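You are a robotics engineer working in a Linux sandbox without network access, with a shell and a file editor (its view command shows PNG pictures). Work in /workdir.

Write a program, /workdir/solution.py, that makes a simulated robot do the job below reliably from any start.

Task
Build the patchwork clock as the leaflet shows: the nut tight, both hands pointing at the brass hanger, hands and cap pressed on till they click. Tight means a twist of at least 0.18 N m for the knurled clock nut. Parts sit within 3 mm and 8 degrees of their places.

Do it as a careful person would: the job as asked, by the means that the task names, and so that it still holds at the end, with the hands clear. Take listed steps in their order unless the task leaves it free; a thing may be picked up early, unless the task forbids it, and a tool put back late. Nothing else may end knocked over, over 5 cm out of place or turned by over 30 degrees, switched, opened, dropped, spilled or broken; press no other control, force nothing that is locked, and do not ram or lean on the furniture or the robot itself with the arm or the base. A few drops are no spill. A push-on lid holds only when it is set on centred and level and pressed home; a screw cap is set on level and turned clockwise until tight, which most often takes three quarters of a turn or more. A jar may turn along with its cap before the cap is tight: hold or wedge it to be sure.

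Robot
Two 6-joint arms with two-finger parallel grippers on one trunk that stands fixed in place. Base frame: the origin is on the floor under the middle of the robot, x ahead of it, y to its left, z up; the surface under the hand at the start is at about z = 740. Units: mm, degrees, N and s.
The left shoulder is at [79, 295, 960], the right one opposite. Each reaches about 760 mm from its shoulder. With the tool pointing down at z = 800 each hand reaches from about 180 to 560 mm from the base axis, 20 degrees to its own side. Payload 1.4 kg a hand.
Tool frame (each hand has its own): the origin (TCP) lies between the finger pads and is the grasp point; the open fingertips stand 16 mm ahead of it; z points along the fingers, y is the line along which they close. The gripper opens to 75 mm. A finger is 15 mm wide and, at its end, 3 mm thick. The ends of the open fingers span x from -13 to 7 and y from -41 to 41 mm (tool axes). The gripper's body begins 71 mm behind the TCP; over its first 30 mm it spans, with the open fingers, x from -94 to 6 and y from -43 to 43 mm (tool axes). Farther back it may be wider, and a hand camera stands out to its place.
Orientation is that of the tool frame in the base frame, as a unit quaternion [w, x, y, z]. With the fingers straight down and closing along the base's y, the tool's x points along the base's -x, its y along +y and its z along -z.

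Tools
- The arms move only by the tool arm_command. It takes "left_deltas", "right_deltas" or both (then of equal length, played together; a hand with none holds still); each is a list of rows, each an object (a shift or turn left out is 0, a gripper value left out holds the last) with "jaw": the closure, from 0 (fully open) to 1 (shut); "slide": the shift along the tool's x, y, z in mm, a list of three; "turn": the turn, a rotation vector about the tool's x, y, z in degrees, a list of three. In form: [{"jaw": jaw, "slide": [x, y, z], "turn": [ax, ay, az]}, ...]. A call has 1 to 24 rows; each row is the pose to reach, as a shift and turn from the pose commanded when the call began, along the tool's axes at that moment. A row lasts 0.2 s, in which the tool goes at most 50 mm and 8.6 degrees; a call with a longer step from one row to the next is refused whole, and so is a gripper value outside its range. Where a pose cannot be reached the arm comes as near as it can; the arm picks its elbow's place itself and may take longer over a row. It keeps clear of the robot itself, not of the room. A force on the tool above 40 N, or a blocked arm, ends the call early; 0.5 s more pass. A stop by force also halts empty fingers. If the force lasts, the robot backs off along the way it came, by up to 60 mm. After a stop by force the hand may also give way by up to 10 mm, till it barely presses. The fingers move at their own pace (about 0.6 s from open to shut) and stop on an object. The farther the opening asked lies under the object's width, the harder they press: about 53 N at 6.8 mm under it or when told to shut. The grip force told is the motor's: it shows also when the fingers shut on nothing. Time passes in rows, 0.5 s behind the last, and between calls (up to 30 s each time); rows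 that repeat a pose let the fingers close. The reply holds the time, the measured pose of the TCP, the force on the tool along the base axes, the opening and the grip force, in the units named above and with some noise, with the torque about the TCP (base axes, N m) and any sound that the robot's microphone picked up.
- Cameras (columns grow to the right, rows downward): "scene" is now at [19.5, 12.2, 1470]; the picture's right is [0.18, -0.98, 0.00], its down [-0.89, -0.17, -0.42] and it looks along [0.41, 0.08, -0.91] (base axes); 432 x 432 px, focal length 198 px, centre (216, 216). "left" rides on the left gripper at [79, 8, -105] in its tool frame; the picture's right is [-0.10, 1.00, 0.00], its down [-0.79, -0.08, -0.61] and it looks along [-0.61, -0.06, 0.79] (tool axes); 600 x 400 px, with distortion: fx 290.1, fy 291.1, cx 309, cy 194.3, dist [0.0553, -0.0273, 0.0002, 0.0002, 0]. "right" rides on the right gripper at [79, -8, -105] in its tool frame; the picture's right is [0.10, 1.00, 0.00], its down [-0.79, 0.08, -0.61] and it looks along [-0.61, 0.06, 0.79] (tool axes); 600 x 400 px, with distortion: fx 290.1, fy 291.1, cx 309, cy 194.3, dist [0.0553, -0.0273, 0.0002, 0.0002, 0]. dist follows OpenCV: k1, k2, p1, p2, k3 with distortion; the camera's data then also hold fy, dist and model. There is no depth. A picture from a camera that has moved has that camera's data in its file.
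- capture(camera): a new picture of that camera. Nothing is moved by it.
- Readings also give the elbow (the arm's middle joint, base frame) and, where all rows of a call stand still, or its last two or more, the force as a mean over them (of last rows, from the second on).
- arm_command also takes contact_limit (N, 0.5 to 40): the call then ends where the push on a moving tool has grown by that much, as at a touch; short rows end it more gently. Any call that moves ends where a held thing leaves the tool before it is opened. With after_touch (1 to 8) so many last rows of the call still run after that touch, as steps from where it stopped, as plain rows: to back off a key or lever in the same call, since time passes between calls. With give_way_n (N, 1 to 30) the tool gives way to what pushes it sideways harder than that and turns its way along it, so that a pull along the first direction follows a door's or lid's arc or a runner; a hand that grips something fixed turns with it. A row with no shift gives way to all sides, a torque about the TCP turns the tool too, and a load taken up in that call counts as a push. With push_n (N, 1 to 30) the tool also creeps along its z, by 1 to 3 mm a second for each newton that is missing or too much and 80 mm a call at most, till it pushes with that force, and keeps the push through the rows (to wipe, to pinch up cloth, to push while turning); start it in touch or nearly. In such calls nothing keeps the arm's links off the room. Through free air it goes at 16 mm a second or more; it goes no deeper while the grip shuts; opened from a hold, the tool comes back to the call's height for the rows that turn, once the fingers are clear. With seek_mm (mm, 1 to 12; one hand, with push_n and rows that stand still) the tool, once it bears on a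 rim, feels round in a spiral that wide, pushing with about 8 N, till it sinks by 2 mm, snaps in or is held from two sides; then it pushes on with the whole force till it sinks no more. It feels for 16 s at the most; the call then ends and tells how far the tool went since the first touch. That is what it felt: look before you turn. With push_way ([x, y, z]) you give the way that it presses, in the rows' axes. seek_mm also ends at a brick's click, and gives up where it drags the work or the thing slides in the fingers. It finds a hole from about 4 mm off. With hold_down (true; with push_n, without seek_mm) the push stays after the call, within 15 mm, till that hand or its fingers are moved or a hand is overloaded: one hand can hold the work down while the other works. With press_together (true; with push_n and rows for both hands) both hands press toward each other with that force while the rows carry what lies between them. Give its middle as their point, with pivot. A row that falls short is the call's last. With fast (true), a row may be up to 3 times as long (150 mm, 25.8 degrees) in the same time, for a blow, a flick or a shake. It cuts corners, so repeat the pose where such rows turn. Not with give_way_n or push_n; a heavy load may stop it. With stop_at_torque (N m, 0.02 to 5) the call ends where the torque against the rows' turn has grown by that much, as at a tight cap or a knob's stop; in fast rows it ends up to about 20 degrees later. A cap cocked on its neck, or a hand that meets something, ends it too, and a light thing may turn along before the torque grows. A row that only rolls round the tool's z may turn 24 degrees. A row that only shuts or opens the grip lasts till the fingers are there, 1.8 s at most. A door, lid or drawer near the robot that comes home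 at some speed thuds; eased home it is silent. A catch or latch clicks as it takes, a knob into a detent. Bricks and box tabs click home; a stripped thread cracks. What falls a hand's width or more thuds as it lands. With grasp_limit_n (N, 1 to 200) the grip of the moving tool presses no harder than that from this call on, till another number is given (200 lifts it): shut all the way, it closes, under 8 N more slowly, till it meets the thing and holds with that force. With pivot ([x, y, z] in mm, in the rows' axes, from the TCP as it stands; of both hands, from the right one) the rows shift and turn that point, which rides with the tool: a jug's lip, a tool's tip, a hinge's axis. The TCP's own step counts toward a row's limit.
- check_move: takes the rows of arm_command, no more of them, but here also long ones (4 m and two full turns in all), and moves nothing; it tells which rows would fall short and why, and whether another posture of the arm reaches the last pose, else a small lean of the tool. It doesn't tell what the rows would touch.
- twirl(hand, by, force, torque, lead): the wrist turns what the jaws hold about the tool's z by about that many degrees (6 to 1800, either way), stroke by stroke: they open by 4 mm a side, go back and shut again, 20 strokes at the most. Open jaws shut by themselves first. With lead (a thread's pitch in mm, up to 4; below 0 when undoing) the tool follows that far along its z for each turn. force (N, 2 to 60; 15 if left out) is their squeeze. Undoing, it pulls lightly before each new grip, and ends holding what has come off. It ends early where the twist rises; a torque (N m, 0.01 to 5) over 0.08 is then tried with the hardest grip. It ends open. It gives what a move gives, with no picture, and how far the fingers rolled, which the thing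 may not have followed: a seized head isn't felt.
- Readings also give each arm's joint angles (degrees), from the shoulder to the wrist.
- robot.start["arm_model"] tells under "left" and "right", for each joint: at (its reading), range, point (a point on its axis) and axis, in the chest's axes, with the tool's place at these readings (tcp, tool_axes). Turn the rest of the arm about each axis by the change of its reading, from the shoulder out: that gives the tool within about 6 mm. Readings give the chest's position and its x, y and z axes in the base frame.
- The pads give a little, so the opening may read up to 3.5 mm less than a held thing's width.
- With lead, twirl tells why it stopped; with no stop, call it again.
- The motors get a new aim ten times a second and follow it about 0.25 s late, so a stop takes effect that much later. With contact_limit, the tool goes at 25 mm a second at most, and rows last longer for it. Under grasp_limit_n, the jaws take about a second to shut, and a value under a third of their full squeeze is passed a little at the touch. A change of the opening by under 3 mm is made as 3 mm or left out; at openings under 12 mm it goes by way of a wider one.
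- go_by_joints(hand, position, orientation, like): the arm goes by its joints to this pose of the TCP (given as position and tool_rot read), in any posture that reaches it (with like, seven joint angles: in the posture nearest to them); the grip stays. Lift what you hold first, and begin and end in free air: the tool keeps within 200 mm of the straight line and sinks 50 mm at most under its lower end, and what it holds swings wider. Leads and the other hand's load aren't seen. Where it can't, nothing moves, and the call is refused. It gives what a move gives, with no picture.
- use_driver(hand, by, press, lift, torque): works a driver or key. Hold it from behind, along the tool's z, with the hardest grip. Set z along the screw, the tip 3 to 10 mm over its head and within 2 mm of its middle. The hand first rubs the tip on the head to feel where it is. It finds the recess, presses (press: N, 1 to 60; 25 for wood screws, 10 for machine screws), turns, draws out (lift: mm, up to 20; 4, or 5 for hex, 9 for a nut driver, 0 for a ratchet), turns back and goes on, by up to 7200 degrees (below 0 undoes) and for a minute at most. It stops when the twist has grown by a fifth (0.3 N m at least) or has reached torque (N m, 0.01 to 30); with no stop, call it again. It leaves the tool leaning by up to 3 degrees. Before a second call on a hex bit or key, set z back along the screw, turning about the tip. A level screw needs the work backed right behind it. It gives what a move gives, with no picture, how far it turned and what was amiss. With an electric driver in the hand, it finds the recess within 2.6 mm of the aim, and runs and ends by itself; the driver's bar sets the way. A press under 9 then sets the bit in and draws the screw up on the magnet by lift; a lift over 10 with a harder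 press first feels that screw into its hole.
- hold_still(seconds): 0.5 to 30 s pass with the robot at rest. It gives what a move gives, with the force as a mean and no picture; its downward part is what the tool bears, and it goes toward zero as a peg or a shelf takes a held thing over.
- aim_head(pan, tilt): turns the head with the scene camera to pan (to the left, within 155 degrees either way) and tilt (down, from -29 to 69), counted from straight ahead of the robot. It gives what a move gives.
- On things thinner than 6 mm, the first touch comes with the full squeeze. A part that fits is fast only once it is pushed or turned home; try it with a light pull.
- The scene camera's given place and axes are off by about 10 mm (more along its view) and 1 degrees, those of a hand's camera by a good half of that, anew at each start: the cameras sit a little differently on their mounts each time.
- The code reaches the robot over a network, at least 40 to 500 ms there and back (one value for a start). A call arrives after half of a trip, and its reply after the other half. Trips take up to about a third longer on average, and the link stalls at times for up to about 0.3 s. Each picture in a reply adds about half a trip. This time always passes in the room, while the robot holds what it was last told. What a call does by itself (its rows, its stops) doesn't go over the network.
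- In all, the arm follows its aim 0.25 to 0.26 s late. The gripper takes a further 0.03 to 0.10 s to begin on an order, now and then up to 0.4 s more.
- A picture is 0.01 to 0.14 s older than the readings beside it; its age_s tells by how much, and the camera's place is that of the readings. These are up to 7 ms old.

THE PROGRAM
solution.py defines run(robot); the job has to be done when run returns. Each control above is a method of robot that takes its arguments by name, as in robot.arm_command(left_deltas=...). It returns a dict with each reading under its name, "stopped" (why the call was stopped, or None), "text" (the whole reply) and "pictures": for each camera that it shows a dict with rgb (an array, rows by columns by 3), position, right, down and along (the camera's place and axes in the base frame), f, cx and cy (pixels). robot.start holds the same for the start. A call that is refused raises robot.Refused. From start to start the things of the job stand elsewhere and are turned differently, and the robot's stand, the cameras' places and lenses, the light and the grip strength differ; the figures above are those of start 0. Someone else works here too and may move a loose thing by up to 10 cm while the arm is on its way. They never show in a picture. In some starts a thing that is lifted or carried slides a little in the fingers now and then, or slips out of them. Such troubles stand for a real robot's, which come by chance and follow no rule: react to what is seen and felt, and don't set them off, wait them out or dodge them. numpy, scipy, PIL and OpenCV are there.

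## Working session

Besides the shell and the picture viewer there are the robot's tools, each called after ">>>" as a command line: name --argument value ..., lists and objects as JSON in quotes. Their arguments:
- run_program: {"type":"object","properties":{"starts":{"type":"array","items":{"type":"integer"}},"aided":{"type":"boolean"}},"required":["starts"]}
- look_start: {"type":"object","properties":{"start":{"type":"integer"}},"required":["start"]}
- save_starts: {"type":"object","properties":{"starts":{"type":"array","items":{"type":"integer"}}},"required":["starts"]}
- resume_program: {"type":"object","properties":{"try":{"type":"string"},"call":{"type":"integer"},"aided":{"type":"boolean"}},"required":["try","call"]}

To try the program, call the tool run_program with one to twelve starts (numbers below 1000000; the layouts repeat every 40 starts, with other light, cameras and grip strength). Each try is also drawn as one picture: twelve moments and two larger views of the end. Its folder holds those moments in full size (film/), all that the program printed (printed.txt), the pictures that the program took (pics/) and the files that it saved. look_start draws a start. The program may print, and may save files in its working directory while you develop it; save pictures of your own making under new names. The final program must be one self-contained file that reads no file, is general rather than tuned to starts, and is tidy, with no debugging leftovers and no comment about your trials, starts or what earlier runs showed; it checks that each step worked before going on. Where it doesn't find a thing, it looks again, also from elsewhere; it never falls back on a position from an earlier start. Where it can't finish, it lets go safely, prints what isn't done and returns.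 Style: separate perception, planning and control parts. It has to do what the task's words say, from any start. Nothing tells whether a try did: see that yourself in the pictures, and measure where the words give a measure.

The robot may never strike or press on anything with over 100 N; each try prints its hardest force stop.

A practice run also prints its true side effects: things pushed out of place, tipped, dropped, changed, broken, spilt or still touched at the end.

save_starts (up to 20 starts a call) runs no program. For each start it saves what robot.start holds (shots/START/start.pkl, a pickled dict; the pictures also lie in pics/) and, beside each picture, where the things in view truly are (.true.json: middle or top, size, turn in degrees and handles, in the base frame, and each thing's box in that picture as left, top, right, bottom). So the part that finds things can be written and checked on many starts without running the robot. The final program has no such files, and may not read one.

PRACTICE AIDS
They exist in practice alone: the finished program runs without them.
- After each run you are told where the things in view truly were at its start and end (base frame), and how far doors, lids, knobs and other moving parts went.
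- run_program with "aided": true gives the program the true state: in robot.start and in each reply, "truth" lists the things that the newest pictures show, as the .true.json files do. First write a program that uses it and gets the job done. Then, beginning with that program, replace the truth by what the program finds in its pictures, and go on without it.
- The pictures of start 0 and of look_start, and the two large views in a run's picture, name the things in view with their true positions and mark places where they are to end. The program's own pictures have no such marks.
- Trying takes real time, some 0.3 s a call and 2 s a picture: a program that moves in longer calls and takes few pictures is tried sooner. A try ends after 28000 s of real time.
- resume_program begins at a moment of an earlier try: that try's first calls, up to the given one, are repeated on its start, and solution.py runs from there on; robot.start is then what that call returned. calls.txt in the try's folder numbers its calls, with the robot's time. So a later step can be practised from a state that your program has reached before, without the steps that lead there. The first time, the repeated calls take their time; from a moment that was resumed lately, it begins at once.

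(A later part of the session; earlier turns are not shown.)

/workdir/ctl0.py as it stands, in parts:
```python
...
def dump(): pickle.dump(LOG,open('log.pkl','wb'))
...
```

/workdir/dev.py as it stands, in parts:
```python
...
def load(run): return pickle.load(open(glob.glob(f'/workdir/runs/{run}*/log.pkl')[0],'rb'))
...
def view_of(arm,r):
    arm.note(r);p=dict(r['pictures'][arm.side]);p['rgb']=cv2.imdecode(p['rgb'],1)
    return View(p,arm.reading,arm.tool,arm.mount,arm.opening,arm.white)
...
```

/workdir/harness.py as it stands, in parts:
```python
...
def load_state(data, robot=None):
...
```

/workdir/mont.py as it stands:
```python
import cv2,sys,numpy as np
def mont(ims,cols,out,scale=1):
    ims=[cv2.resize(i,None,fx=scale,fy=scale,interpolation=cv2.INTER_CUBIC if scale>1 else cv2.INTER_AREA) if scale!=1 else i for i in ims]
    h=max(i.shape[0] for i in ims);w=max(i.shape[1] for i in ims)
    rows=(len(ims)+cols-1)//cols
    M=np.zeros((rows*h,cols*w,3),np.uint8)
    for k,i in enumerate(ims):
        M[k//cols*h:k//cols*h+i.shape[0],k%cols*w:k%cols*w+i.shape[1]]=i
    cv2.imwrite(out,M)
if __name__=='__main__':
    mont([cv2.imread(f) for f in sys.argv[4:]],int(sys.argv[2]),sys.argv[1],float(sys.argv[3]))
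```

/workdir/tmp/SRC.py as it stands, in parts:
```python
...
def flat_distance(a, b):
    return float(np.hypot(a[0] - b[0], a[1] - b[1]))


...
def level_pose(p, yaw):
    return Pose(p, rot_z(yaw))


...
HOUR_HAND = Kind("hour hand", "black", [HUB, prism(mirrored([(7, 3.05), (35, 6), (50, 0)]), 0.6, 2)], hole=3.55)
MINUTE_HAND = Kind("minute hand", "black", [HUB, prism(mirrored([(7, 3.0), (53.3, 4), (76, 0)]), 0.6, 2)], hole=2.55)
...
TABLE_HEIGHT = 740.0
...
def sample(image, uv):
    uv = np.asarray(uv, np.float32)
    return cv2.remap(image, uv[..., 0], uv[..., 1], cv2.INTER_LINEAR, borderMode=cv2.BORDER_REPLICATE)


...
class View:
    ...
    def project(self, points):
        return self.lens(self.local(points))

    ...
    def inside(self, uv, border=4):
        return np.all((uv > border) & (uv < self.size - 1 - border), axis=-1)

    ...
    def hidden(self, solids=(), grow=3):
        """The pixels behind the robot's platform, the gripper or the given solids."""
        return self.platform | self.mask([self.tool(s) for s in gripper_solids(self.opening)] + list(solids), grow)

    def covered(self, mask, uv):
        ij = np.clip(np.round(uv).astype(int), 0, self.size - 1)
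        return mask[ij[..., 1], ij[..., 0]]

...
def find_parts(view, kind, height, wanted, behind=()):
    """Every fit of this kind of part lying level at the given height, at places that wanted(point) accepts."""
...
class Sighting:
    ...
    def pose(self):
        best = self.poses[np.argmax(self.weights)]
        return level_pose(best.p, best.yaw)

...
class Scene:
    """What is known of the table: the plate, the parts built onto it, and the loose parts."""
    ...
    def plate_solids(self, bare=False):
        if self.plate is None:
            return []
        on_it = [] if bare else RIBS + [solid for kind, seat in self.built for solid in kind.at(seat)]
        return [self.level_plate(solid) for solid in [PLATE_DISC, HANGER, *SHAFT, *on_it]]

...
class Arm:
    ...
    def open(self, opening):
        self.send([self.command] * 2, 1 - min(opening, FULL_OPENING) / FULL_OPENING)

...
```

```bash
cd /workdir && sed -n 1,360p src/c_perception.py
```

```text
# ======================================================================== perception

# colour: hue, hue tolerance, least saturation, least and greatest value, all relative to the bare table
COLOURS = {"red": (3, 9, 0.36, 0.10, 9), "yellow": (51, 12, 0.42, 0.25, 9), "green": (116, 32, 0.26, 0.05, 9),
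           "blue": (221, 20, 0.20, 0.07, 9), "purple": (269, 22, 0.22, 0.06, 9), "pink": (338, 16, 0.13, 0.12, 9),
           "brass": (35, 12, 0.55, 0.08, 1.2), "orange": (19, 10, 0.45, 0.08, 9), "wood": (39, 17, 0.14, 0.35, 9),
           "cream": (48, 28, 0.045, 0.80, 9)}


def ramp(x, middle, width):
    return np.clip((x - middle) / width + 0.5, 0, 1)


def sample(image, uv):
    uv = np.asarray(uv, np.float32)
    return cv2.remap(image, uv[..., 0], uv[..., 1], cv2.INTER_LINEAR, borderMode=cv2.BORDER_REPLICATE)


def fill_hulls(outlines, shape):
    out = np.zeros(shape, np.uint8)
    for uv in outlines:
        cv2.fillConvexPoly(out, cv2.convexHull(np.round(np.clip(uv, -3000, 3000) * 8).astype(np.int32)), 1, shift=3)
    return out


def table_colour(rgb, guess=None):
    """The colour of the bare table: the commonest light grey in the picture."""
    pixels = rgb[:260:4, ::4].reshape(-1, 3).astype(float) + 1
    white = np.ones(3) if guess is None else guess / guess.mean()
    for tolerance in ((0.22, 0.10, 0.05) if guess is None else (0.07,)):
        balanced = pixels / white
        grey = pixels[(np.ptp(balanced, axis=1) < tolerance * balanced.max(1)) & (balanced.min(1) > 75)]
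        if len(grey) < 150:
            return np.full(3, 190.0) if guess is None else guess
        colour = np.median(grey, axis=0)
        white = colour / colour.mean()
    return colour


class View:
    """A hand camera's picture, with the joint readings and the poses of the tool and the camera."""

    def __init__(self, picture, reading, tool, mount, opening, white):
        self.fx, self.fy = picture["f"], picture.get("fy", picture["f"])
        self.cx, self.cy = picture["cx"], picture["cy"]
        self.dist = np.array(picture.get("dist", np.zeros(5)), float)
        self.picture, self.raw = picture, picture["rgb"]
        self.size = np.array(self.raw.shape[1::-1])
        self.reading, self.opening = reading, opening
        level = table_colour(self.raw, white).mean() / white.mean()
        self.rgb = (self.raw / (white * level)).astype(np.float32)
        self.hsv = cv2.cvtColor(cv2.GaussianBlur(self.rgb, (0, 0), 0.6), cv2.COLOR_RGB2HSV)
        self.place(tool, mount)

    def place(self, tool, mount):
        self.tool, self.camera = tool, tool @ mount
        pixels = np.stack(np.meshgrid(*(np.arange(1.5, size, 4) for size in self.size)), -1)
        spots = [self.on_plane(pixels, min(height, self.camera.p[2])) for height in PLATFORM_HEIGHTS]
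        beyond = np.min([np.maximum(s[:, 0] - PLATFORM_FRONT, abs(s[:, 1]) - PLATFORM_END) for s in spots], axis=0)
        beyond = cv2.resize(beyond.reshape(len(pixels), -1), self.raw.shape[1::-1])
        dark = ((beyond < -10) | (beyond < 18) & (self.likeness("black") > 0.5)).astype(np.uint8)
        broad = cv2.distanceTransform(cv2.medianBlur(dark, 5), cv2.DIST_L2, 5) > 30         # unlike a clock hand
        patches = cv2.connectedComponents(broad.astype(np.uint8))[1]
        elsewhere = ~(broad & np.isin(patches, patches[beyond < -10]))
        self.platform = (beyond < -10) | (cv2.distanceTransform(elsewhere.astype(np.uint8), cv2.DIST_L2, 5) < 33)

    def local(self, points):
        return (np.asarray(points, float) - self.camera.p) @ self.camera.R

    def lens(self, X):
        """Pixels of points given in the camera's axes."""
        depth = np.maximum(X[..., 2], 5.0)
        x, y = X[..., 0] / depth, X[..., 1] / depth
        r2 = np.minimum(x * x + y * y, 2.2)
        k1, k2, p1, p2, k3 = self.dist
        gain = 1 + r2 * (k1 + r2 * (k2 + r2 * k3))
        return np.stack([self.fx * (x * gain + 2 * p1 * x * y + p2 * (r2 + 2 * x * x)) + self.cx,
                         self.fy * (y * gain + p1 * (r2 + 2 * y * y) + 2 * p2 * x * y) + self.cy], -1)

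    def project(self, points):
        return self.lens(self.local(points))

    def rays(self, uv):
        matrix = np.array([[self.fx, 0, self.cx], [0, self.fy, self.cy], [0, 0, 1]])
        flat = cv2.undistortPoints(np.asarray(uv, float).reshape(-1, 1, 2), matrix, self.dist).reshape(-1, 2)
        return np.c_[flat, np.ones(len(flat))] @ self.camera.R.T

    def on_plane(self, uv, height):
        """Where the rays of these pixels meet a level plane; far away for rays that miss it."""
        rays = self.rays(uv)
        return self.camera.p + rays * ((height - self.camera.p[2]) / np.minimum(rays[:, 2:], -0.02))

    def inside(self, uv, border=4):
        return np.all((uv > border) & (uv < self.size - 1 - border), axis=-1)

    def mask(self, solids, grow=0):
        """The pixels that convex solids, given in the room's frame, cover."""
        out = fill_hulls([self.project(solid) for solid in solids], self.raw.shape[:2])
        if grow:
            out = cv2.dilate(out, cv2.getStructuringElement(cv2.MORPH_ELLIPSE, (2 * grow + 1,) * 2))
        return out > 0

    def hidden(self, solids=(), grow=3):
        """The pixels behind the robot's platform, the gripper or the given solids."""
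        return self.platform | self.mask([self.tool(s) for s in gripper_solids(self.opening)] + list(solids), grow)

    def covered(self, mask, uv):
        ij = np.clip(np.round(uv).astype(int), 0, self.size - 1)
        return mask[ij[..., 1], ij[..., 0]]

    def likeness(self, colour):
        """For each pixel, from 0 to 1, how much it looks like this colour."""
        hue, saturation, value = np.moveaxis(self.hsv, 2, 0)
        if colour in ("black", "blacker than shade"):
            light = ramp(value, 0.48, 0.3) if colour == "black" else ramp(np.log(value + 0.02), -1.2, 2.0)
            return (1 - light) * (1 - ramp(saturation * value, 0.13, 0.08))
        if colour == "dark":
            around = cv2.blur(cv2.morphologyEx(value, cv2.MORPH_CLOSE, np.ones((35, 35))), (15, 15))
            return 1 - ramp(value / (around + 0.01), 0.62, 0.6)
        centre, tolerance, least, darkest, lightest = COLOURS[colour]
        like = ramp(tolerance - abs(wrap(hue - centre)), 0, 0.6 * tolerance) * ramp(saturation, least, 0.7 * least)
        like *= ramp(value, darkest, 0.1) * (1 - ramp(value, lightest, 0.2))
        if colour == "cream":
            like *= 1 - ramp(saturation, 0.25, 0.06)
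        return like


def outline_samples(view, solid, pose, spacing):
    """Points along a convex solid's outline in the picture: in its own frame, as pixels, and outward normals."""
    X = view.local(pose(solid))
    flat = X[:, :2] / np.maximum(X[:, 2:], 5.0) * view.fx
    corners = cv2.convexHull(flat.astype(np.float32), returnPoints=False, clockwise=False).ravel()
    ring = np.r_[corners, corners[0]]
    run = np.r_[0, np.cumsum(np.linalg.norm(np.diff(flat[ring], axis=0), axis=1))]
    at = np.linspace(0, run[-1], int(np.clip(run[-1] / spacing, 8, 250)), endpoint=False) + 0.3
    edge = np.clip(np.searchsorted(run, at) - 1, 0, len(corners) - 1)
    along = solid[ring[edge + 1]] - solid[ring[edge]]
    points = solid[ring[edge]] + along * ((at - run[edge]) / (np.diff(run)[edge] + 1e-9))[:, None]
    uv = view.project(pose(points))
    tangent = view.project(pose(points + 0.01 * along)) - uv
    tangent /= np.linalg.norm(tangent, axis=1, keepdims=True) + 1e-12
    return points, uv, np.c_[tangent[:, 1], -tangent[:, 0]]


def find_edges(view, likeness, uv, normals, reach):
    """How far along each normal the likeness ends (pixels), and whether it clearly does; with none, any edge will do."""
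    step = 0.25
    offsets = np.arange(-reach - 2, reach + 2 + step, step)
    path = uv[:, None] + normals[:, None] * offsets[None, :, None]
    colour = sample(view.rgb, path)
    slope = np.linalg.norm(colour[:, 11:-5] - colour[:, 5:-11], axis=2)
    if likeness is None:
        fall = worth = np.ones_like(slope)
    else:
        like = sample(likeness, path)
        fall = like[:, :-16] - like[:, 16:]
        worth = np.maximum(fall, 0) * (1.1 - like[:, 16:]) ** 2
    offsets = offsets[8:-8]
    best = (worth * slope * (1 - 0.3 * abs(offsets) / reach)).argmax(1)
    rows = np.arange(len(uv))
    peak = slope[rows, best]
    weight = np.maximum(slope - 0.6 * peak[:, None], 0) * (abs(offsets - offsets[best][:, None]) < 1.3)
    shift = (weight * offsets).sum(1) / (weight.sum(1) + 1e-9)
    return shift, (fall[rows, best] > 0.24) & (peak > 0.04) & (best > 0) & (best < len(offsets) - 1)


class Feature:
    """A convex solid whose outline shows against a different colour, unless the given pixels hide it."""

    def __init__(self, solid, likeness, hidden, spacing=2.5):
        self.solid, self.likeness, self.hidden, self.spacing = solid, likeness, hidden, spacing


class Fit:
    """A fitted pose, the share of the visible outline that agrees with it, and how firmly it is fixed."""

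    def __init__(self, pose, agreement=0.0, points=0, visible=0.0, information=None):
        self.pose, self.agreement, self.points, self.visible = pose, agreement, points, visible
        self.information = np.zeros((6, 6)) if information is None else information


def match_outlines(view, features_at, pose, reach):
    """Model points, the edge pixels found for them, their normals, and the counts in view and in all."""
    found, in_view, total = [], 0, 0
    for feature in features_at(pose):
        points, uv, normals = outline_samples(view, feature.solid, pose, feature.spacing)
        total += len(uv)
        keep = view.inside(uv) & ~view.covered(feature.hidden, uv)
        if not keep.any():
            continue
        points, uv, normals = points[keep], uv[keep], normals[keep]
        in_view += len(uv)
        shift, clear = find_edges(view, feature.likeness, uv, normals, reach)
        edges = uv + normals * shift[:, None]
        clear &= ~view.covered(feature.hidden, edges)
        found.append(np.c_[points, edges, normals][clear])
    found = np.vstack(found) if found else np.zeros((0, 7))
    return found[:, :3], found[:, 3:5], found[:, 5:], in_view, total


def fit_outlines(view, features_at, start, spread, reaches=(6, 3, 2), axes=np.eye(3)):
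    """Refines a pose until the features' outlines lie on the picture's edges.

    spread: how far it may lie from the start, as three shifts (mm) and three turns (degrees) along the axes.
    """
    pixel_noise = 0.7
    both = np.kron(np.eye(2), axes)
    stiffness = both @ np.diag(1 / np.square(spread)) @ both.T
    pose, fit = start, Fit(start)
    for reach in reaches:
        points, edges, normals, in_view, total = match_outlines(view, features_at, pose, reach)
        if len(points) < 6:
            return Fit(pose, visible=in_view / max(total, 1))

        def misfit(trial):
            return ((view.project(trial(points)) - edges) * normals).sum(1)

        for scale in (reach / 2, reach / 3, reach / 4):
            error = misfit(pose)
            J = np.column_stack([(misfit(pose.nudged(0.02 * axis)) - error) / 0.02 for axis in np.eye(6)])
            weight = 1 / (1 + (error / scale) ** 2) / pixel_noise ** 2
            information = J.T @ (J * weight[:, None])
            pull = J.T @ (weight * error) + stiffness @ start.step_to(pose)
            pose = pose.nudged(-np.linalg.solve(information + stiffness, pull))
        agreeing = int((abs(misfit(pose)) < 0.9).sum())
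        fit = Fit(pose, agreeing / in_view, agreeing, in_view / total, information)
    return fit


def part_features(view, kind, hidden):
    """A function that lists the outlines of a part at a given pose."""
    if kind is MEDALLION:
        foot, face = (cylinder(kind.radius, height, height, 36) for height in (0, kind.height))
        hole = Feature(cylinder(kind.hole, kind.height, kind.height, 16), view.likeness("dark"), hidden, 1.2)
        return lambda pose: [hole, Feature(face, None, hidden, 3.5),
                             Feature(foot, None, hidden | view.mask([pose(face)], 2), 3.5)]
    like = view.likeness("blacker than shade" if kind.is_hand else kind.colour)

    def features_at(pose):
        if len(kind.solids) == 1:
            return [Feature(kind.solids[0], like, hidden, 2.5 if kind.is_petal else 1.5)]
        hub, blade = kind.solids
        return [Feature(hub, like, hidden | view.mask([pose(blade)], 2), 1.2),
                Feature(blade, like, hidden | view.mask([pose(hub)], 2))]
    return features_at


def fit_part(view, kind, start, spread, behind=(), reaches=(6, 3, 2), axes=np.eye(3)):
    """Fits a part near a given pose; behind: solids that may hide some of it."""
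    return fit_outlines(view, part_features(view, kind, view.hidden(behind, 2)), start, spread, reaches, axes)


def apparent_shift(view, solid, pose, other):
    """How far apart (mm, across the line of sight) a solid's corners show in two poses."""
    pixels = np.sqrt(np.square(view.project(pose(solid)) - view.project(other(solid))).sum(1).mean())
    return float(pixels * view.local(pose.p)[2] / view.fx)


def shows_in_pose(view, kind, pose, behind):
    """Whether the picture shows a part in this pose, a clock hand perhaps a little turned."""
    starts = [pose @ level_pose([0, 0, 0], yaw) for yaw in (range(-24, 25, 6) if kind.is_hand else [0])]
    fit = max((fit_part(view, kind, start, [1.5, 1.5, 1.5, 3, 3, 3], behind, (8, 4, 2)) for start in starts),
              key=lambda fit: fit.points * fit.agreement)
    if kind.is_petal:                                   # its pattern may have drawn the outline away
        close = fit_part(view, kind, pose, [0.3, 0.3, 0.3, 0.5, 0.5, 0.5], behind, (2, 2))
        fit = close if close.agreement > 0.6 * fit.agreement else fit
    seen = Pose(fit.pose.p, pose.R) if kind.is_hand else fit.pose
    return fit.agreement > 0.45 and apparent_shift(view, kind.solids[0], pose, seen) < 2.6


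def blade_skew(view, kind, pose):
    """By how many degrees the point of a clock hand shows turned from a pose; None if it does not show."""
    (shoulder, half_width), tip = kind.solids[1][1, :2], kind.radius
    along = np.linspace(shoulder + 0.15 * (tip - shoulder), tip - 4, 10)
    edge = half_width * (tip - along) / (tip - shoulder)
    lines = np.vstack([np.c_[along, y, np.full(10, 2.0)] for y in (-edge - 2.5, -edge / 2, edge / 2, edge + 2.5)])
    yaws = np.arange(-30, 30.1, 0.5)
    uv = view.project(np.array([pose(lines @ rot_z(yaw).T) for yaw in yaws]))
    shows = (view.inside(uv) & ~view.covered(view.hidden(), uv)).reshape(-1, 4, 10).all(1)
    black = sample(view.likeness("black"), uv).reshape(-1, 4, 10)
    contrast = ((black[:, 1:3].mean(1) - black[:, ::3].mean(1)) * shows).mean(1)
    return float(yaws[contrast.argmax()]) if contrast.max() > 0.25 else None


def fit_plate(view, start, spread, built=(), others=(), reaches=(6, 3, 2)):
    """Fits the plate by its rim, hanger, bare ribs and seated petals.

    built: the kinds and seats of the parts on it; others: solids in the room that may hide some of it.
    """
    petals = [(kind, seat) for kind, seat in built if kind.is_petal]
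    petals.sort(key=lambda petal: np.linalg.norm(start(petal[1].p) - view.camera.p))
    middle = SHAFT + [solid for kind, seat in built if not kind.is_petal for solid in kind.at(seat)]
    like = {colour: view.likeness(colour) for colour in {"wood", "dark", "brass"} | {k.colour for k, _ in petals}}

    def features_at(pose):
        hidden = view.hidden([pose(solid) for solid in middle] + list(others))
        features = []
        for kind, seat in petals:
            features.append(Feature(seat(PETAL_BODY), like[kind.colour], hidden, 5))
            hidden = hidden | view.mask([pose(seat(PETAL_BODY))], 2)
        return features + [Feature(rib, like["dark"], hidden) for rib in RIBS] + [
            Feature(PLATE_DISC, like["wood"], hidden | view.mask([pose(HANGER)], 3), 5),
            Feature(HANGER, like["brass"], hidden | view.mask([pose(PLATE_DISC)], 3), 4)]
    return fit_outlines(view, features_at, start, spread, reaches)


def refit_plate(view, level, built, others=()):
    """Fits a plate that may have been nudged since it was last seen in this level pose."""
    fits = []
    for shift in ([0, 0, 0], [12, 0, 0], [-12, 0, 0], [0, 12, 0], [0, -12, 0]):
        fits.append(fit_plate(view, level.shifted(shift), [5, 5, 4, 0.5, 0.5, 1.5], built, others, (24, 12, 6, 3, 2)))
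        if fits[-1].agreement > 0.6:
            break
    return max(fits, key=lambda fit: fit.agreement)


def find_plate(view, around, reach, built=()):
    """Looks for the plate within reach of a point: a coloured disc on the bare table, then its turn."""
    cell, hidden = 4.0, view.hidden()
    steps = np.arange(-reach - 120, reach + 121, cell)
    grid = np.stack(np.meshgrid(around[0] + steps, around[1] + steps, [FACE_HEIGHT], indexing="ij"), -1)[:, :, 0]

    def evidence(image, points):
        uv = view.project(points)
        seen = view.inside(uv) & ~view.covered(hidden, uv)
        return (2 * sample(image, uv.reshape(-1, uv.shape[-2], 2)).reshape(seen.shape) - 1) * seen

    radius = np.hypot(*np.meshgrid(*[np.arange(-120, 121, cell)] * 2))
    pattern = ((radius > 35) & (radius < 90)) - 1.3 * ((radius > 101) & (radius < 120))
    scores = cv2.matchTemplate(evidence(ramp(view.hsv[..., 1], 0.14, 0.08), grid).astype(np.float32),
                               pattern.astype(np.float32), cv2.TM_CCORR) / abs(pattern).sum()
    marks = [("brass", np.array([[x, y, -2] for x in (103, 110, 117) for y in (-7, 7)]))]
    for rib, seat in zip(RIBS, PETAL_SEATS):
        seated = [kind.colour for kind, place in built if place is seat]
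        marks.append((seated[0], seat([[0, 0, 11], [15, 0, 11]])) if seated
                     else ("dark", seat([[-1, 0, 4], [9, 0, 4]])))
    like = {colour: cv2.GaussianBlur(view.likeness(colour), (0, 0), 1.5) for colour, _ in marks}
    shifts = np.array([[x, y, 0] for x in range(-9, 10, 3) for y in range(-9, 10, 3)])
    turns = np.array([rot_z(yaw) for yaw in range(0, 360, 3)])
    best = None
    for _ in range(3):
        row, column = np.unravel_index(scores.argmax(), scores.shape)
        if scores[row, column] < 0.25:
            break
        scores[max(row - 15, 0):row + 15, max(column - 15, 0):column + 15] = -1
        middles = grid[row + 30, column + 30] + shifts
        votes = sum(evidence(like[colour], middles[:, None, None] + points @ turns.transpose(0, 2, 1)).sum(2)
                    for colour, points in marks)
        shift, turn = np.unravel_index(votes.argmax(), votes.shape)
        fit = fit_plate(view, Pose(middles[shift], turns[turn]), [20, 20, 20, 5, 5, 5], built, (), (8, 5, 3, 2))
        if fit.agreement > 0.55 and fit.visible > 0.3 and (best is None or fit.points > best.points):
            best = fit
    return best


def hanger_votes(view, plate):
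    """For each of the twelve hours of a plate's pose, how much brass shows beyond the rim."""
    points = np.array([[x, y, -2] for x in (104, 109, 114, 119) for y in (-7, 7)])
    uv = view.project(plate(np.array([points @ seat.R.T for seat in PETAL_SEATS])))
```

```bash
cd /workdir && sed -n 360,710p src/c_perception.py; cat thands.py
```

```text
    uv = view.project(plate(np.array([points @ seat.R.T for seat in PETAL_SEATS])))
    seen = view.inside(uv) & ~view.covered(view.hidden([plate(PLATE_DISC)]), uv)
    return ((2 * sample(view.likeness("brass"), uv) - 1) * seen).mean(1)


def nearest_hour(plate, yaw):
    """A plate's pose, turned by whole hours to point as nearly as it can in a given direction."""
    return plate @ level_pose([0, 0, 0], 30 * round(wrap(yaw - plate.yaw) / 30))


def plate_in_views(views, expected, built):
    """The plate near its expected pose, turned as the hanger shows or else as expected; None if it is not there."""
    fits = [(view, fit) for view in views for fit in [find_plate(view, expected.p, 130, built)] if fit]
    if not fits:
        return None
    plate = nearest_hour(max(fits, key=lambda sighting: sighting[1].points)[1].pose, expected.yaw)
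    votes = sum(hanger_votes(view, nearest_hour(fit.pose, plate.yaw)) for view, fit in fits) + 0.5 * np.eye(12)[0]
    return plate @ Pose(R=PETAL_SEATS[votes.argmax()].R)


def fit_fingers(views, nominal):
    """The camera's pose on the tool, from where the two fingers show in its pictures."""
    a, b = FINGER_EDGES[:-1], FINGER_EDGES[1:]
    counts = np.array([5, 5, 16, 4, 4, 8, 5, 8])
    points = np.vstack([np.linspace(p, q, 2 * n + 1)[1::2] for p, q, n in zip(a, b, counts)])
    along = np.repeat(b - a, counts, axis=0)
    blacks = [view.likeness("black") for view in views]

    def outline(view, mount):
        to_camera = mount.inverse()
        uv, ahead = (np.vstack([view.lens(to_camera(f)) for f in finger_points(p, view.opening)])
                     for p in (points, points + 0.01 * along))
        tangent = (ahead - uv) / np.linalg.norm(ahead - uv, axis=1, keepdims=True)
        return uv, np.c_[tangent[:, 1], -tangent[:, 0]] * np.repeat([1, -1], len(points))[:, None]

    def contrast(mount):
        total = 0.0
        for view, black in zip(views, soft):
            uv, normals = outline(view, mount)
            total += (sample(black, (uv - 3 * normals)[None]) - sample(black, (uv + 3 * normals)[None])).sum()
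        return total

    soft = [cv2.GaussianBlur(black, (0, 0), 2.5) for black in blacks]
    grid = np.arange(-15, 16, 3.0)
    mount = max((nominal.shifted([x, y, z]) for x in grid for y in grid for z in grid), key=contrast)
    spread = np.array([6, 6, 6, 0.5, 0.5, 0.5])
    for reach in (7, 3, 2):
        matches = []
        for view, black in zip(views, blacks):
            uv, normals = outline(view, mount)
            shift, clear = find_edges(view, black, uv, normals, reach)
            matches.append((uv + normals * shift[:, None], normals * clear[:, None]))

        def misfit(x):
            trial = nominal.nudged(x[:6])
            errors = [((outline(view, trial)[0] - edges) * normals).sum(1) + x[6] * normals.any(1)
                      for view, (edges, normals) in zip(views, matches)]
            return np.r_[np.concatenate(errors), 0.5 * x[:6] / spread, x[6]]
        found = least_squares(misfit, np.r_[nominal.step_to(mount), 0], loss="cauchy", f_scale=reach / 5)
        mount = nominal.nudged(found.x[:6])
    return mount


def blobs(mask, least):
    """The pixels (column, row) of each connected patch of at least so many."""
    count, labels, stats, _ = cv2.connectedComponentsWithStats(mask.astype(np.uint8))
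    for label in range(1, count):
        left, top, width, height, area = stats[label]
        if area >= least:
            yield np.argwhere(labels[top:top + height, left:left + width] == label)[:, ::-1] + [left, top]


def patch_pose(view, kind, pixels, height):
    """The level pose in which a part lying at this height best explains a patch of pixels."""
    spots = view.on_plane(pixels, height + (1.5 if kind.colour == "black" else kind.height / 2))[:, :2]
    middle = spots.mean(0)
    if kind.is_round:
        return [level_pose([*middle, height], 0)]
    axis = np.linalg.eigh(np.cov((spots - middle).T))[1][:, 1]
    if kind.is_petal:
        return [level_pose([*(middle - 3.8 * rot_z(yaw)[:2, 0]), height], yaw)
                for yaw in bearing(axis) + np.array([0, 180, 30, 210, -30, 150])]
    poses = []
    for way in (axis, -axis):
        end = ((spots - middle) @ way).min()
        poses.append(level_pose([*(middle + way * (end + 10)), height], bearing(way)))
    return poses


class Patch:
    """Connected pixels of one colour, cut out of a picture together with their surroundings."""

    BORDER = 40

    def __init__(self, view, pixels, hidden):
        self.view, self.middle, self.area = view, pixels.mean(0), len(pixels)
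        self.corner = np.maximum(pixels.min(0) - self.BORDER, 0)
        (left, top), (right, bottom) = self.corner, pixels.max(0) + self.BORDER
        self.open = ~hidden[top:bottom, left:right]
        self.mask = np.zeros_like(self.open)
        self.mask[pixels[:, 1] - top, pixels[:, 0] - left] = True

    def overlap(self, solids):
        """Intersection over union of the patch and the outline of some solids."""
        model = fill_hulls([self.view.project(solid) - self.corner for solid in solids], self.mask.shape) > 0
        model &= self.open
        return np.count_nonzero(model & self.mask) / np.count_nonzero(model | self.mask)

    def share_of(self, kind, spot):
        """The patch's size over that of a part lying level at a spot."""
        return self.area / max(self.view.mask(kind.at(Pose(spot - UP * kind.height / 2))).sum(), 1)


def colour_blobs(view, kind, hidden, least=12):
    """The open patches of a part's colour, with the white stripes and dots of a petal's pattern filled in.

    Black is taken at several depths, since a shadow may join a clock hand to other dark things.
    """
    masks = [view.likeness(kind.colour) > 0.5]
    masks += [view.likeness("blacker than shade") > depth for depth in (0.5, 0.65) if kind.is_hand]
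    width = int(np.clip(7 * view.fx / (view.camera.p[2] - TABLE_HEIGHT), 5, 17)) | 1 if kind.is_petal else 1
    for mask in masks:
        filled_in = cv2.morphologyEx((mask & ~hidden).astype(np.uint8), cv2.MORPH_CLOSE, np.ones((width, width)))
        yield from blobs((filled_in > 0) & ~hidden, least)


def find_tape(views):
    """The pose, with y along it and x away from the robot, of a long yellow strip on the table; None if none shows."""
    strips = []
    for view in views:
        for pixels in colour_blobs(view, PETALS[PETAL_COLOURS.index("yellow")], view.hidden(), 100):
            spots = view.on_plane(pixels, TABLE_HEIGHT)[:, :2]
            spots = spots[np.linalg.norm(spots - view.camera.p[:2], axis=1) < 300]
            if len(spots) > 100:
                width, length = np.sqrt(12 * abs(np.linalg.eigvalsh(np.cov(spots.T))))
                strips += [spots] if width < 24 and length > 100 else []
    if not strips:
        return None
    *along, x, y = cv2.fitLine(np.vstack(strips).astype(np.float32), cv2.DIST_HUBER, 0, 0.01, 0.01).ravel()
    return level_pose([x, y, TABLE_HEIGHT], bearing(along) % 180 - 90)


def find_parts(view, kind, height, wanted, behind=()):
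    """Every fit of this kind of part lying level at the given height, at places that wanted(point) accepts."""
    hidden = view.hidden(behind)
    if kind is MEDALLION:
        candidates = blobs((view.hsv[..., 2] < 0.75 * cv2.blur(view.hsv[..., 2], (15, 15))) & ~hidden, 4)
    else:
        candidates = colour_blobs(view, kind, hidden)
    features_at = part_features(view, kind, hidden)
    fits = []
    for pixels in candidates:
        spot = view.on_plane(pixels.mean(0), height + kind.height)[0]
        if not wanted(spot):
            continue
        if kind is MEDALLION:
            start = level_pose(spot - UP * kind.height, 0)
            hole = view.mask([start(cylinder(kind.hole, kind.height, kind.height))]).sum()
            if not 0.25 * hole < len(pixels) < 2.0 * hole:
                continue
        else:
            patch = Patch(view, pixels, hidden)
            if not 0.3 < patch.share_of(kind, spot) < 2.5:
                continue
            start = max(patch_pose(view, kind, pixels, height), key=lambda pose: patch.overlap(kind.at(pose)))
        spread = [10, 10, kind.depth_spread, 0.3, 0.3, 0.1 if kind.is_round else 30]
        fit = fit_outlines(view, features_at, start, spread, (8, 4, 2, 2) if kind.is_petal else (5, 3, 2))
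        if kind is not MEDALLION and patch.overlap(kind.at(fit.pose)) < 0.5:
            continue
        if fit.agreement > (0.7 if kind is MEDALLION else 0.45) and fit.visible > 0.45 and abs(fit.pose.p[2] - height) < 8:
            fits.append(fit)
    fits.sort(key=lambda fit: -fit.points * fit.agreement)
    return [fit for rank, fit in enumerate(fits) if all(flat_distance(fit.pose.p, f.pose.p) > 15 for f in fits[:rank])]


def crossing(patches):
    """The point nearest to the rays through some patches, and by how far it misses the farthest."""
    rays = [patch.view.rays(patch.middle)[0] for patch in patches]
    across = np.array([np.eye(3) - np.outer(ray, ray) / (ray @ ray) for ray in rays])
    origins = np.array([patch.view.camera.p for patch in patches])
    point = np.linalg.solve(across.sum(0) + 1e-6 * np.eye(3), np.einsum("nij,nj->i", across, origins))
    return point, np.linalg.norm(np.einsum("nij,nj->ni", across, point - origins), axis=1).max()


def fit_patches(kind, patches, point):
    """The pose, at any tilt, in which a part near a point best explains its patches, and how well it does."""
    def score(pose):
        solids = kind.at(pose)
        sunk = max(TABLE_HEIGHT - 2 - min(solid[:, 2].min() for solid in solids), 0)
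        return np.mean([patch.overlap(solids) for patch in patches]) - 0.01 * sunk - 0.0003 * pose.tilt

    def improved(pose):
        for size in (4.0, 2.0, 1.0, 0.5):
            steps = np.vstack([np.eye(6), -np.eye(6)]) * [size, size, size, 3 * size, 3 * size, 3 * size]
            for _ in range(10):
                trial = max([pose] + [pose.nudged(step) for step in steps], key=score)
                if trial is pose:
                    break
                pose = trial
        return pose

    tilts = [np.eye(3)] + [from_rotvec(tilt * rot_z(way)[:, 0]) for tilt in (20, 40, 60, 85) for way in range(0, 360, 45)]
    turns = [tilt @ rot_z(yaw) for tilt in tilts for yaw in range(0, 360, 360 if kind.is_round else 20)]
    starts = sorted((Pose(point - R @ kind.middle, R) for R in turns), key=score)
    views = [patch.view for patch in patches]
    fits = [fit_in_views(views, kind, improved(start)) for start in starts[-8:]]
    return max((((agreement + score(pose)) / 2, pose) for agreement, pose in fits), key=lambda fit: fit[0])


def fit_in_views(views, kind, pose):
    """Refines a pose by the part's outlines in several pictures; also gives how well they agree with it."""
    camera_noise = np.diag(np.square([1.5, 1.5, 1.5, 1, 1, 1]))
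    for spread in ([5, 5, 5, 12, 12, 12], [3, 3, 3, 6, 6, 6]):
        fits = [fit_part(view, kind, pose, spread, (), (6, 4, 2)) for view in views]
        fits = [fit for fit in fits if fit.visible > 0.5]
        weights = [fit.agreement ** 4 * np.linalg.inv(np.linalg.inv(fit.information + 1e-4 * np.eye(6)) + camera_noise)
                   for fit in fits]
        pull = sum((weight @ pose.step_to(fit.pose) for weight, fit in zip(weights, fits)), np.zeros(6))
        pose = pose.nudged(np.linalg.solve(sum(weights) + 0.002 * np.eye(6), pull))
    return sum(fit.agreement for fit in fits) / (len(fits) + 0.3), pose


def shows_slot(view, kind, pose):
    """From 1 to -1: whether the picture shows the dark slot in the underside of a petal, where it should."""
    facing = pose.R[:, 2] @ unit(pose.p - view.camera.p)
    uv = view.project(pose([[[x, y, 0] for x in range(-3, 12, 2)] for y in np.arange(-8, 8.1, 1)]))
    if not kind.is_petal or facing < 0.3 or not view.inside(uv).all() or view.covered(view.hidden(), uv).any():
        return 0.0
    across = np.percentile(sample(view.hsv[..., 2], uv), 70, axis=1)
    return float(2 * ramp(1 - across[4:-4].min() / min(across[:4].max(), across[-4:].max()), 0.33, 0.2) - 1)


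def right_side_up(views, kind, pose, likely_up):
    """A pose or its overturned twin: as a petal's slot tells, or else the one that is nearer to what is likely."""
    twin = kind.overturned(pose)
    votes = sum(shows_slot(view, kind, pose) - shows_slot(view, kind, twin) for view in views)
    return pose if votes + 0.5 * pose.R[:, 2] @ likely_up > 0 else twin


def find_strays(views, kind, known, plate):
    """Poses, the likeliest first, of parts that lie anyhow, from pictures of one place taken from several sides.

    known: the solids of things that look alike but are accounted for.
    """
    patches = []
    for view in views:
        hidden = view.hidden(known)
        patches.append([Patch(view, pixels, hidden) for pixels in colour_blobs(view, kind, hidden)])
    found, tried = [], []
    for these, those in itertools.combinations(patches, 2):
        for pair in itertools.product(these, those):
            point, miss = crossing(pair)
            on_plate = flat_distance(point, plate.p) < PLATE_RADIUS + kind.radius
            if (miss > 6 or not -8 < point[2] - TABLE_HEIGHT < (85 if on_plate else kind.height + 14)
                    or any(np.linalg.norm(point - other) < 12 for other in tried)
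                    or not all(0.25 < patch.share_of(kind, point) < 2.2 for patch in pair)):
                continue
            tried.append(point)
            nearest = [min(some, key=lambda p: np.linalg.norm(p.view.project(point) - p.middle))
                       for some in patches if some]
            found.append(fit_patches(kind, [p for p in nearest if p in pair or crossing([*pair, p])[1] < 9], point))
    poses = []
    for score, pose in sorted(found, key=lambda f: -f[0]):
        if score > 0.55 and all(np.linalg.norm(pose(kind.middle) - other(kind.middle)) > 12 for other in poses):
            poses.append(pose)
    return poses


class Sighting:
    """The fits of one kind of part at one place on the table, from several pictures."""

    def __init__(self, kind):
        self.kind, self.weights, self.poses, self.slants = kind, [], [], []

    def add(self, view, fit):
        sight = fit.pose.p - view.camera.p
        self.weights.append((fit.agreement * fit.visible) ** 2 * 300 / np.linalg.norm(sight))
        self.slants.append(sight[:2] / -sight[2])
        self.poses.append(Pose(view.camera.p + sight * (TABLE_HEIGHT - view.camera.p[2]) / sight[2], fit.pose.R))

    @property
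    def pose(self):
        best = self.poses[np.argmax(self.weights)]
        return level_pose(best.p, best.yaw)

    @property
    def is_sure(self):
        """Whether it showed well from different sides, and lies at the table's height by its parallax."""
        slants = self.slants - np.mean(self.slants, axis=0)
        parallax, drift = np.square(slants).sum(), (slants * [pose.p[:2] for pose in self.poses]).sum()
        return sum(self.weights) > 0.5 and parallax > 0.01 and abs(drift) < 10 * parallax


def gather_sightings(views, kinds, plate, behind):
    """The parts that the pictures show on the table, the surest first; behind(kind): solids that may hide them."""
    sightings = []
    for view, kind in itertools.product(views, kinds):
        def wanted(point):
            return (np.linalg.norm(point - view.camera.p) < 620 and point[0] < 850 and abs(point[1]) < 720
                    and flat_distance(point, plate.p) > PLATE_RADIUS - 10)

        for fit in find_parts(view, kind, TABLE_HEIGHT, wanted, behind(kind)):
            same = [seen for seen in sightings if seen.kind is kind and flat_distance(seen.pose.p, fit.pose.p) < 18]
            if not same:
                same = [Sighting(kind)]
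                sightings += same
            same[0].add(view, fit)
    return sorted(sightings, key=lambda seen: (not seen.is_sure, -sum(seen.weights)))


def calibrate(arms, sightings):
    """Each arm's kinematics and the plate's pose, from (arm, view, fit) sightings of the level plate.

    Also gives the sightings that agree with these; the others date from before or after the plate was moved.
    """
    def terms_of(arm, view, fit):
        lever = np.eye(6)
        lever[:3, 3:] = np.radians(np.cross(np.eye(3), fit.pose.p - view.camera.p).T)
        arm_noise = np.diag(np.square([0.6, 0.6, 0.6, 0.12, 0.12, 0.12]))
        noise = np.linalg.inv(fit.information + 1e-3 * np.eye(6)) * 4 + lever @ arm_noise @ lever.T
        return arm, view.reading, view.tool.inverse() @ fit.pose, np.linalg.inv(np.linalg.cholesky(noise))

    def models(x):
        return [Kinematics(arm.side, Kinematics.USUAL_OFFSETS + Kinematics.OFFSET_SPREADS * deviations)
                for arm, deviations in zip(arms, x[3:].reshape(-1, 6))]

    def misses(x, terms):
        level, kin = level_pose([x[0], x[1], FACE_HEIGHT], x[2]), dict(zip(arms, models(x)))
        return [level.step_to(kin[arm].forward(reading + kin[arm].offsets) @ seen) for arm, reading, seen, _ in terms]

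    def misfit(x):
        return np.concatenate([term[3] @ miss for term, miss in zip(terms, misses(x, terms))] + [x[3:]])

    x = np.zeros(3 + 6 * len(arms))
    while sightings:
        terms = [terms_of(*sighting) for sighting in sightings]
        x[:3] = np.r_[np.median([fit.pose.p[:2] for _, _, fit in sightings], axis=0), sightings[0][2].pose.yaw]
        x = least_squares(misfit, x, loss="soft_l1", f_scale=2).x
        off = np.linalg.norm(np.array(misses(x, terms))[:, :2], axis=1)
        if off.max() < 7:
            break
        sightings = [sighting for sighting, miss in zip(sightings, off) if miss < max(7, 0.8 * off.max())]
    return models(x), level_pose([x[0], x[1], FACE_HEIGHT], x[2]), sightings
from dev import *
from multiprocessing import Pool
def one(f):
    st,caps,(pp,py),parts,T=pickle.load(open(f,'rb'));b=load_state(st);sc=b.scene=Scene();sc.plate=level_pose(pp,py)
    views=[view_of(b.arms[list(r['pictures'])[0]=='right'],r) for n,r in caps[-29:]]
    S=gather_sightings(views,[HOUR_HAND,MINUTE_HAND],sc.plate,lambda k:sc.plate_solids());out=[]
    for k,q in parts:
        if 'hand' in k:
            w={s.kind.name==k:(round(sum(s.weights),2),int(s.is_sure)) for s in S[::-1] if flat_distance(s.pose.p,q)<15}
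            out.append(f'{k[:4]} right {w.get(True)} wrong {w.get(False)}')
    rest=[(s.kind.name[:4],s.pose.p[:2].round().tolist(),round(sum(s.weights),2),int(s.is_sure)) for s in S if all(flat_distance(s.pose.p,q)>15 for k,q in parts if 'hand' in k)]
    return f[10:-4],*sorted(out),rest
if __name__=='__main__':
    for r in Pool(2).imap(one,sorted(glob.glob('tmp/stock_*.pkl'))): print(*r,sep=' | ')
```

```bash
cd /workdir && cat dev.py && cat > tgoes.py <<'EOF'
from dev import *
from multiprocessing import Pool
def goes(view,pose,hidden):
    uv=view.project(pose([[[x,y,2] for x in range(55,66,2)] for y in (-9,-1.5,0,1.5,9)]))
    if not view.inside(uv).all() or view.covered(hidden,uv).any(): return None
    value=sample(view.hsv[...,2],uv).mean(1)
    return float(1-value[1:-1].min()/value[[0,-1]].min())
def one(f):
    st,caps,(pp,py),parts,T=pickle.load(open(f,'rb'));b=load_state(st);sc=b.scene=Scene();sc.plate=level_pose(pp,py)
    views=[view_of(b.arms[list(r['pictures'])[0]=='right'],r) for n,r in caps[-29:]];out=[]
    for v in views:
        for k,q in parts:
            if 'hand' in k:
                for kind in (HOUR_HAND,MINUTE_HAND):
                    for fit in find_parts(v,kind,TABLE_HEIGHT,lambda p:flat_distance(p,q)<50 and np.linalg.norm(p-v.camera.p)<620,sc.plate_solids()):
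                        if flat_distance(fit.pose.p,q)<18:
                            out.append((f[10:-4],k,kind.name,goes(v,fit.pose,v.hidden(sc.plate_solids())),fit.agreement,np.linalg.norm(fit.pose.p-v.camera.p)))
    return out
if __name__=='__main__':
    R=sum(Pool(2).map(one,sorted(glob.glob('tmp/stock_*.pkl'))),[]);pickle.dump(R,open('tmp/goes.pkl','wb'))
    for k in ('hour hand','minute hand'):
        for m in ('hour hand','minute hand'):
            g=[r[3] for r in R if r[1]==k and r[2]==m];x=np.array([a for a in g if a is not None])
            print('true',k,'model',m,len(g),len(x),np.percentile(x,[0,2,5,25,50,75,95,98,100]).round(2) if len(x) else '')
EOF
time python tgoes.py
```

```text
import glob,pickle,json,sys
_src=''.join(open(f).read() for f in sorted(glob.glob('/workdir/src/*.py')))
exec(compile(_src,'SRC','exec'))
open('/workdir/tmp/SRC.py','w').write(_src)
from mont import mont
np.set_printoptions(precision=2,suppress=True,linewidth=200)
def rundir(run): return sorted(glob.glob(f'/workdir/runs/{run}*'),key=len)[0]
def load(run): return pickle.load(open(glob.glob(f'/workdir/runs/{run}*/log.pkl')[0],'rb'))
def draw(view,items,scale=3):
    im=cv2.resize(np.ascontiguousarray(view.raw[...,::-1]),None,fx=scale,fy=scale,interpolation=cv2.INTER_CUBIC)
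    for solids,pose,col in items:
        for s in solids:
            u=(view.project(pose(s))+.5)*scale-.5
            cv2.polylines(im,[cv2.convexHull(np.round(np.clip(u,-9000,9000)*8).astype(np.int32))],True,col,1,cv2.LINE_AA,3)
    return im
def crop(im,view,p,w,h,scale=3):
    u=(view.project(p)*scale).astype(int);x=int(np.clip(u[0]-w//2,0,im.shape[1]-w));y=int(np.clip(u[1]-h//2,0,im.shape[0]-h));return im[y:y+h,x:x+w]
exec(open('/workdir/harness.py').read())
def replies(run):
    f=open(rundir(run)+'/replies.pkl','rb');out={}
    while True:
        try: n,name,kw,r=pickle.load(f)
        except EOFError: return out
        r['name'],r['kw']=name,kw
        if name=='capture': r={**{k:v for k,v in out[n-1].items() if k.startswith(('left','right'))},**r}
        out[n]=r
def state(run,n): return load_state(open(f'{rundir(run)}/state_{n}.pkl','rb').read())
def view_of(arm,r):
    arm.note(r);p=dict(r['pictures'][arm.side]);p['rgb']=cv2.imdecode(p['rgb'],1)
    return View(p,arm.reading,arm.tool,arm.mount,arm.opening,arm.white)
import os,re as _re
def checkpoints(run): return sorted(int(_re.search(r'\d+',f)[0]) for f in os.listdir(rundir(run)) if f.startswith('state'))
def state_before(run,n): return state(run,max(c for c in checkpoints(run) if c<=n))
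true hour hand model hour hand 130 105 [-0.21 -0.19 -0.05 -0.01 -0.    0.01  0.01  0.02  0.02]
true hour hand model minute hand 119 97 [-0.23 -0.18 -0.09 -0.01 -0.    0.    0.01  0.02  0.02]
true minute hand model hour hand 112 81 [0.53 0.55 0.61 0.76 0.81 0.86 0.9  0.92 0.93]
true minute hand model minute hand 108 84 [0.62 0.7  0.71 0.78 0.82 0.87 0.91 0.93 0.94]
real	0m57.898s
user	1m51.113s
sys	0m1.291s
```

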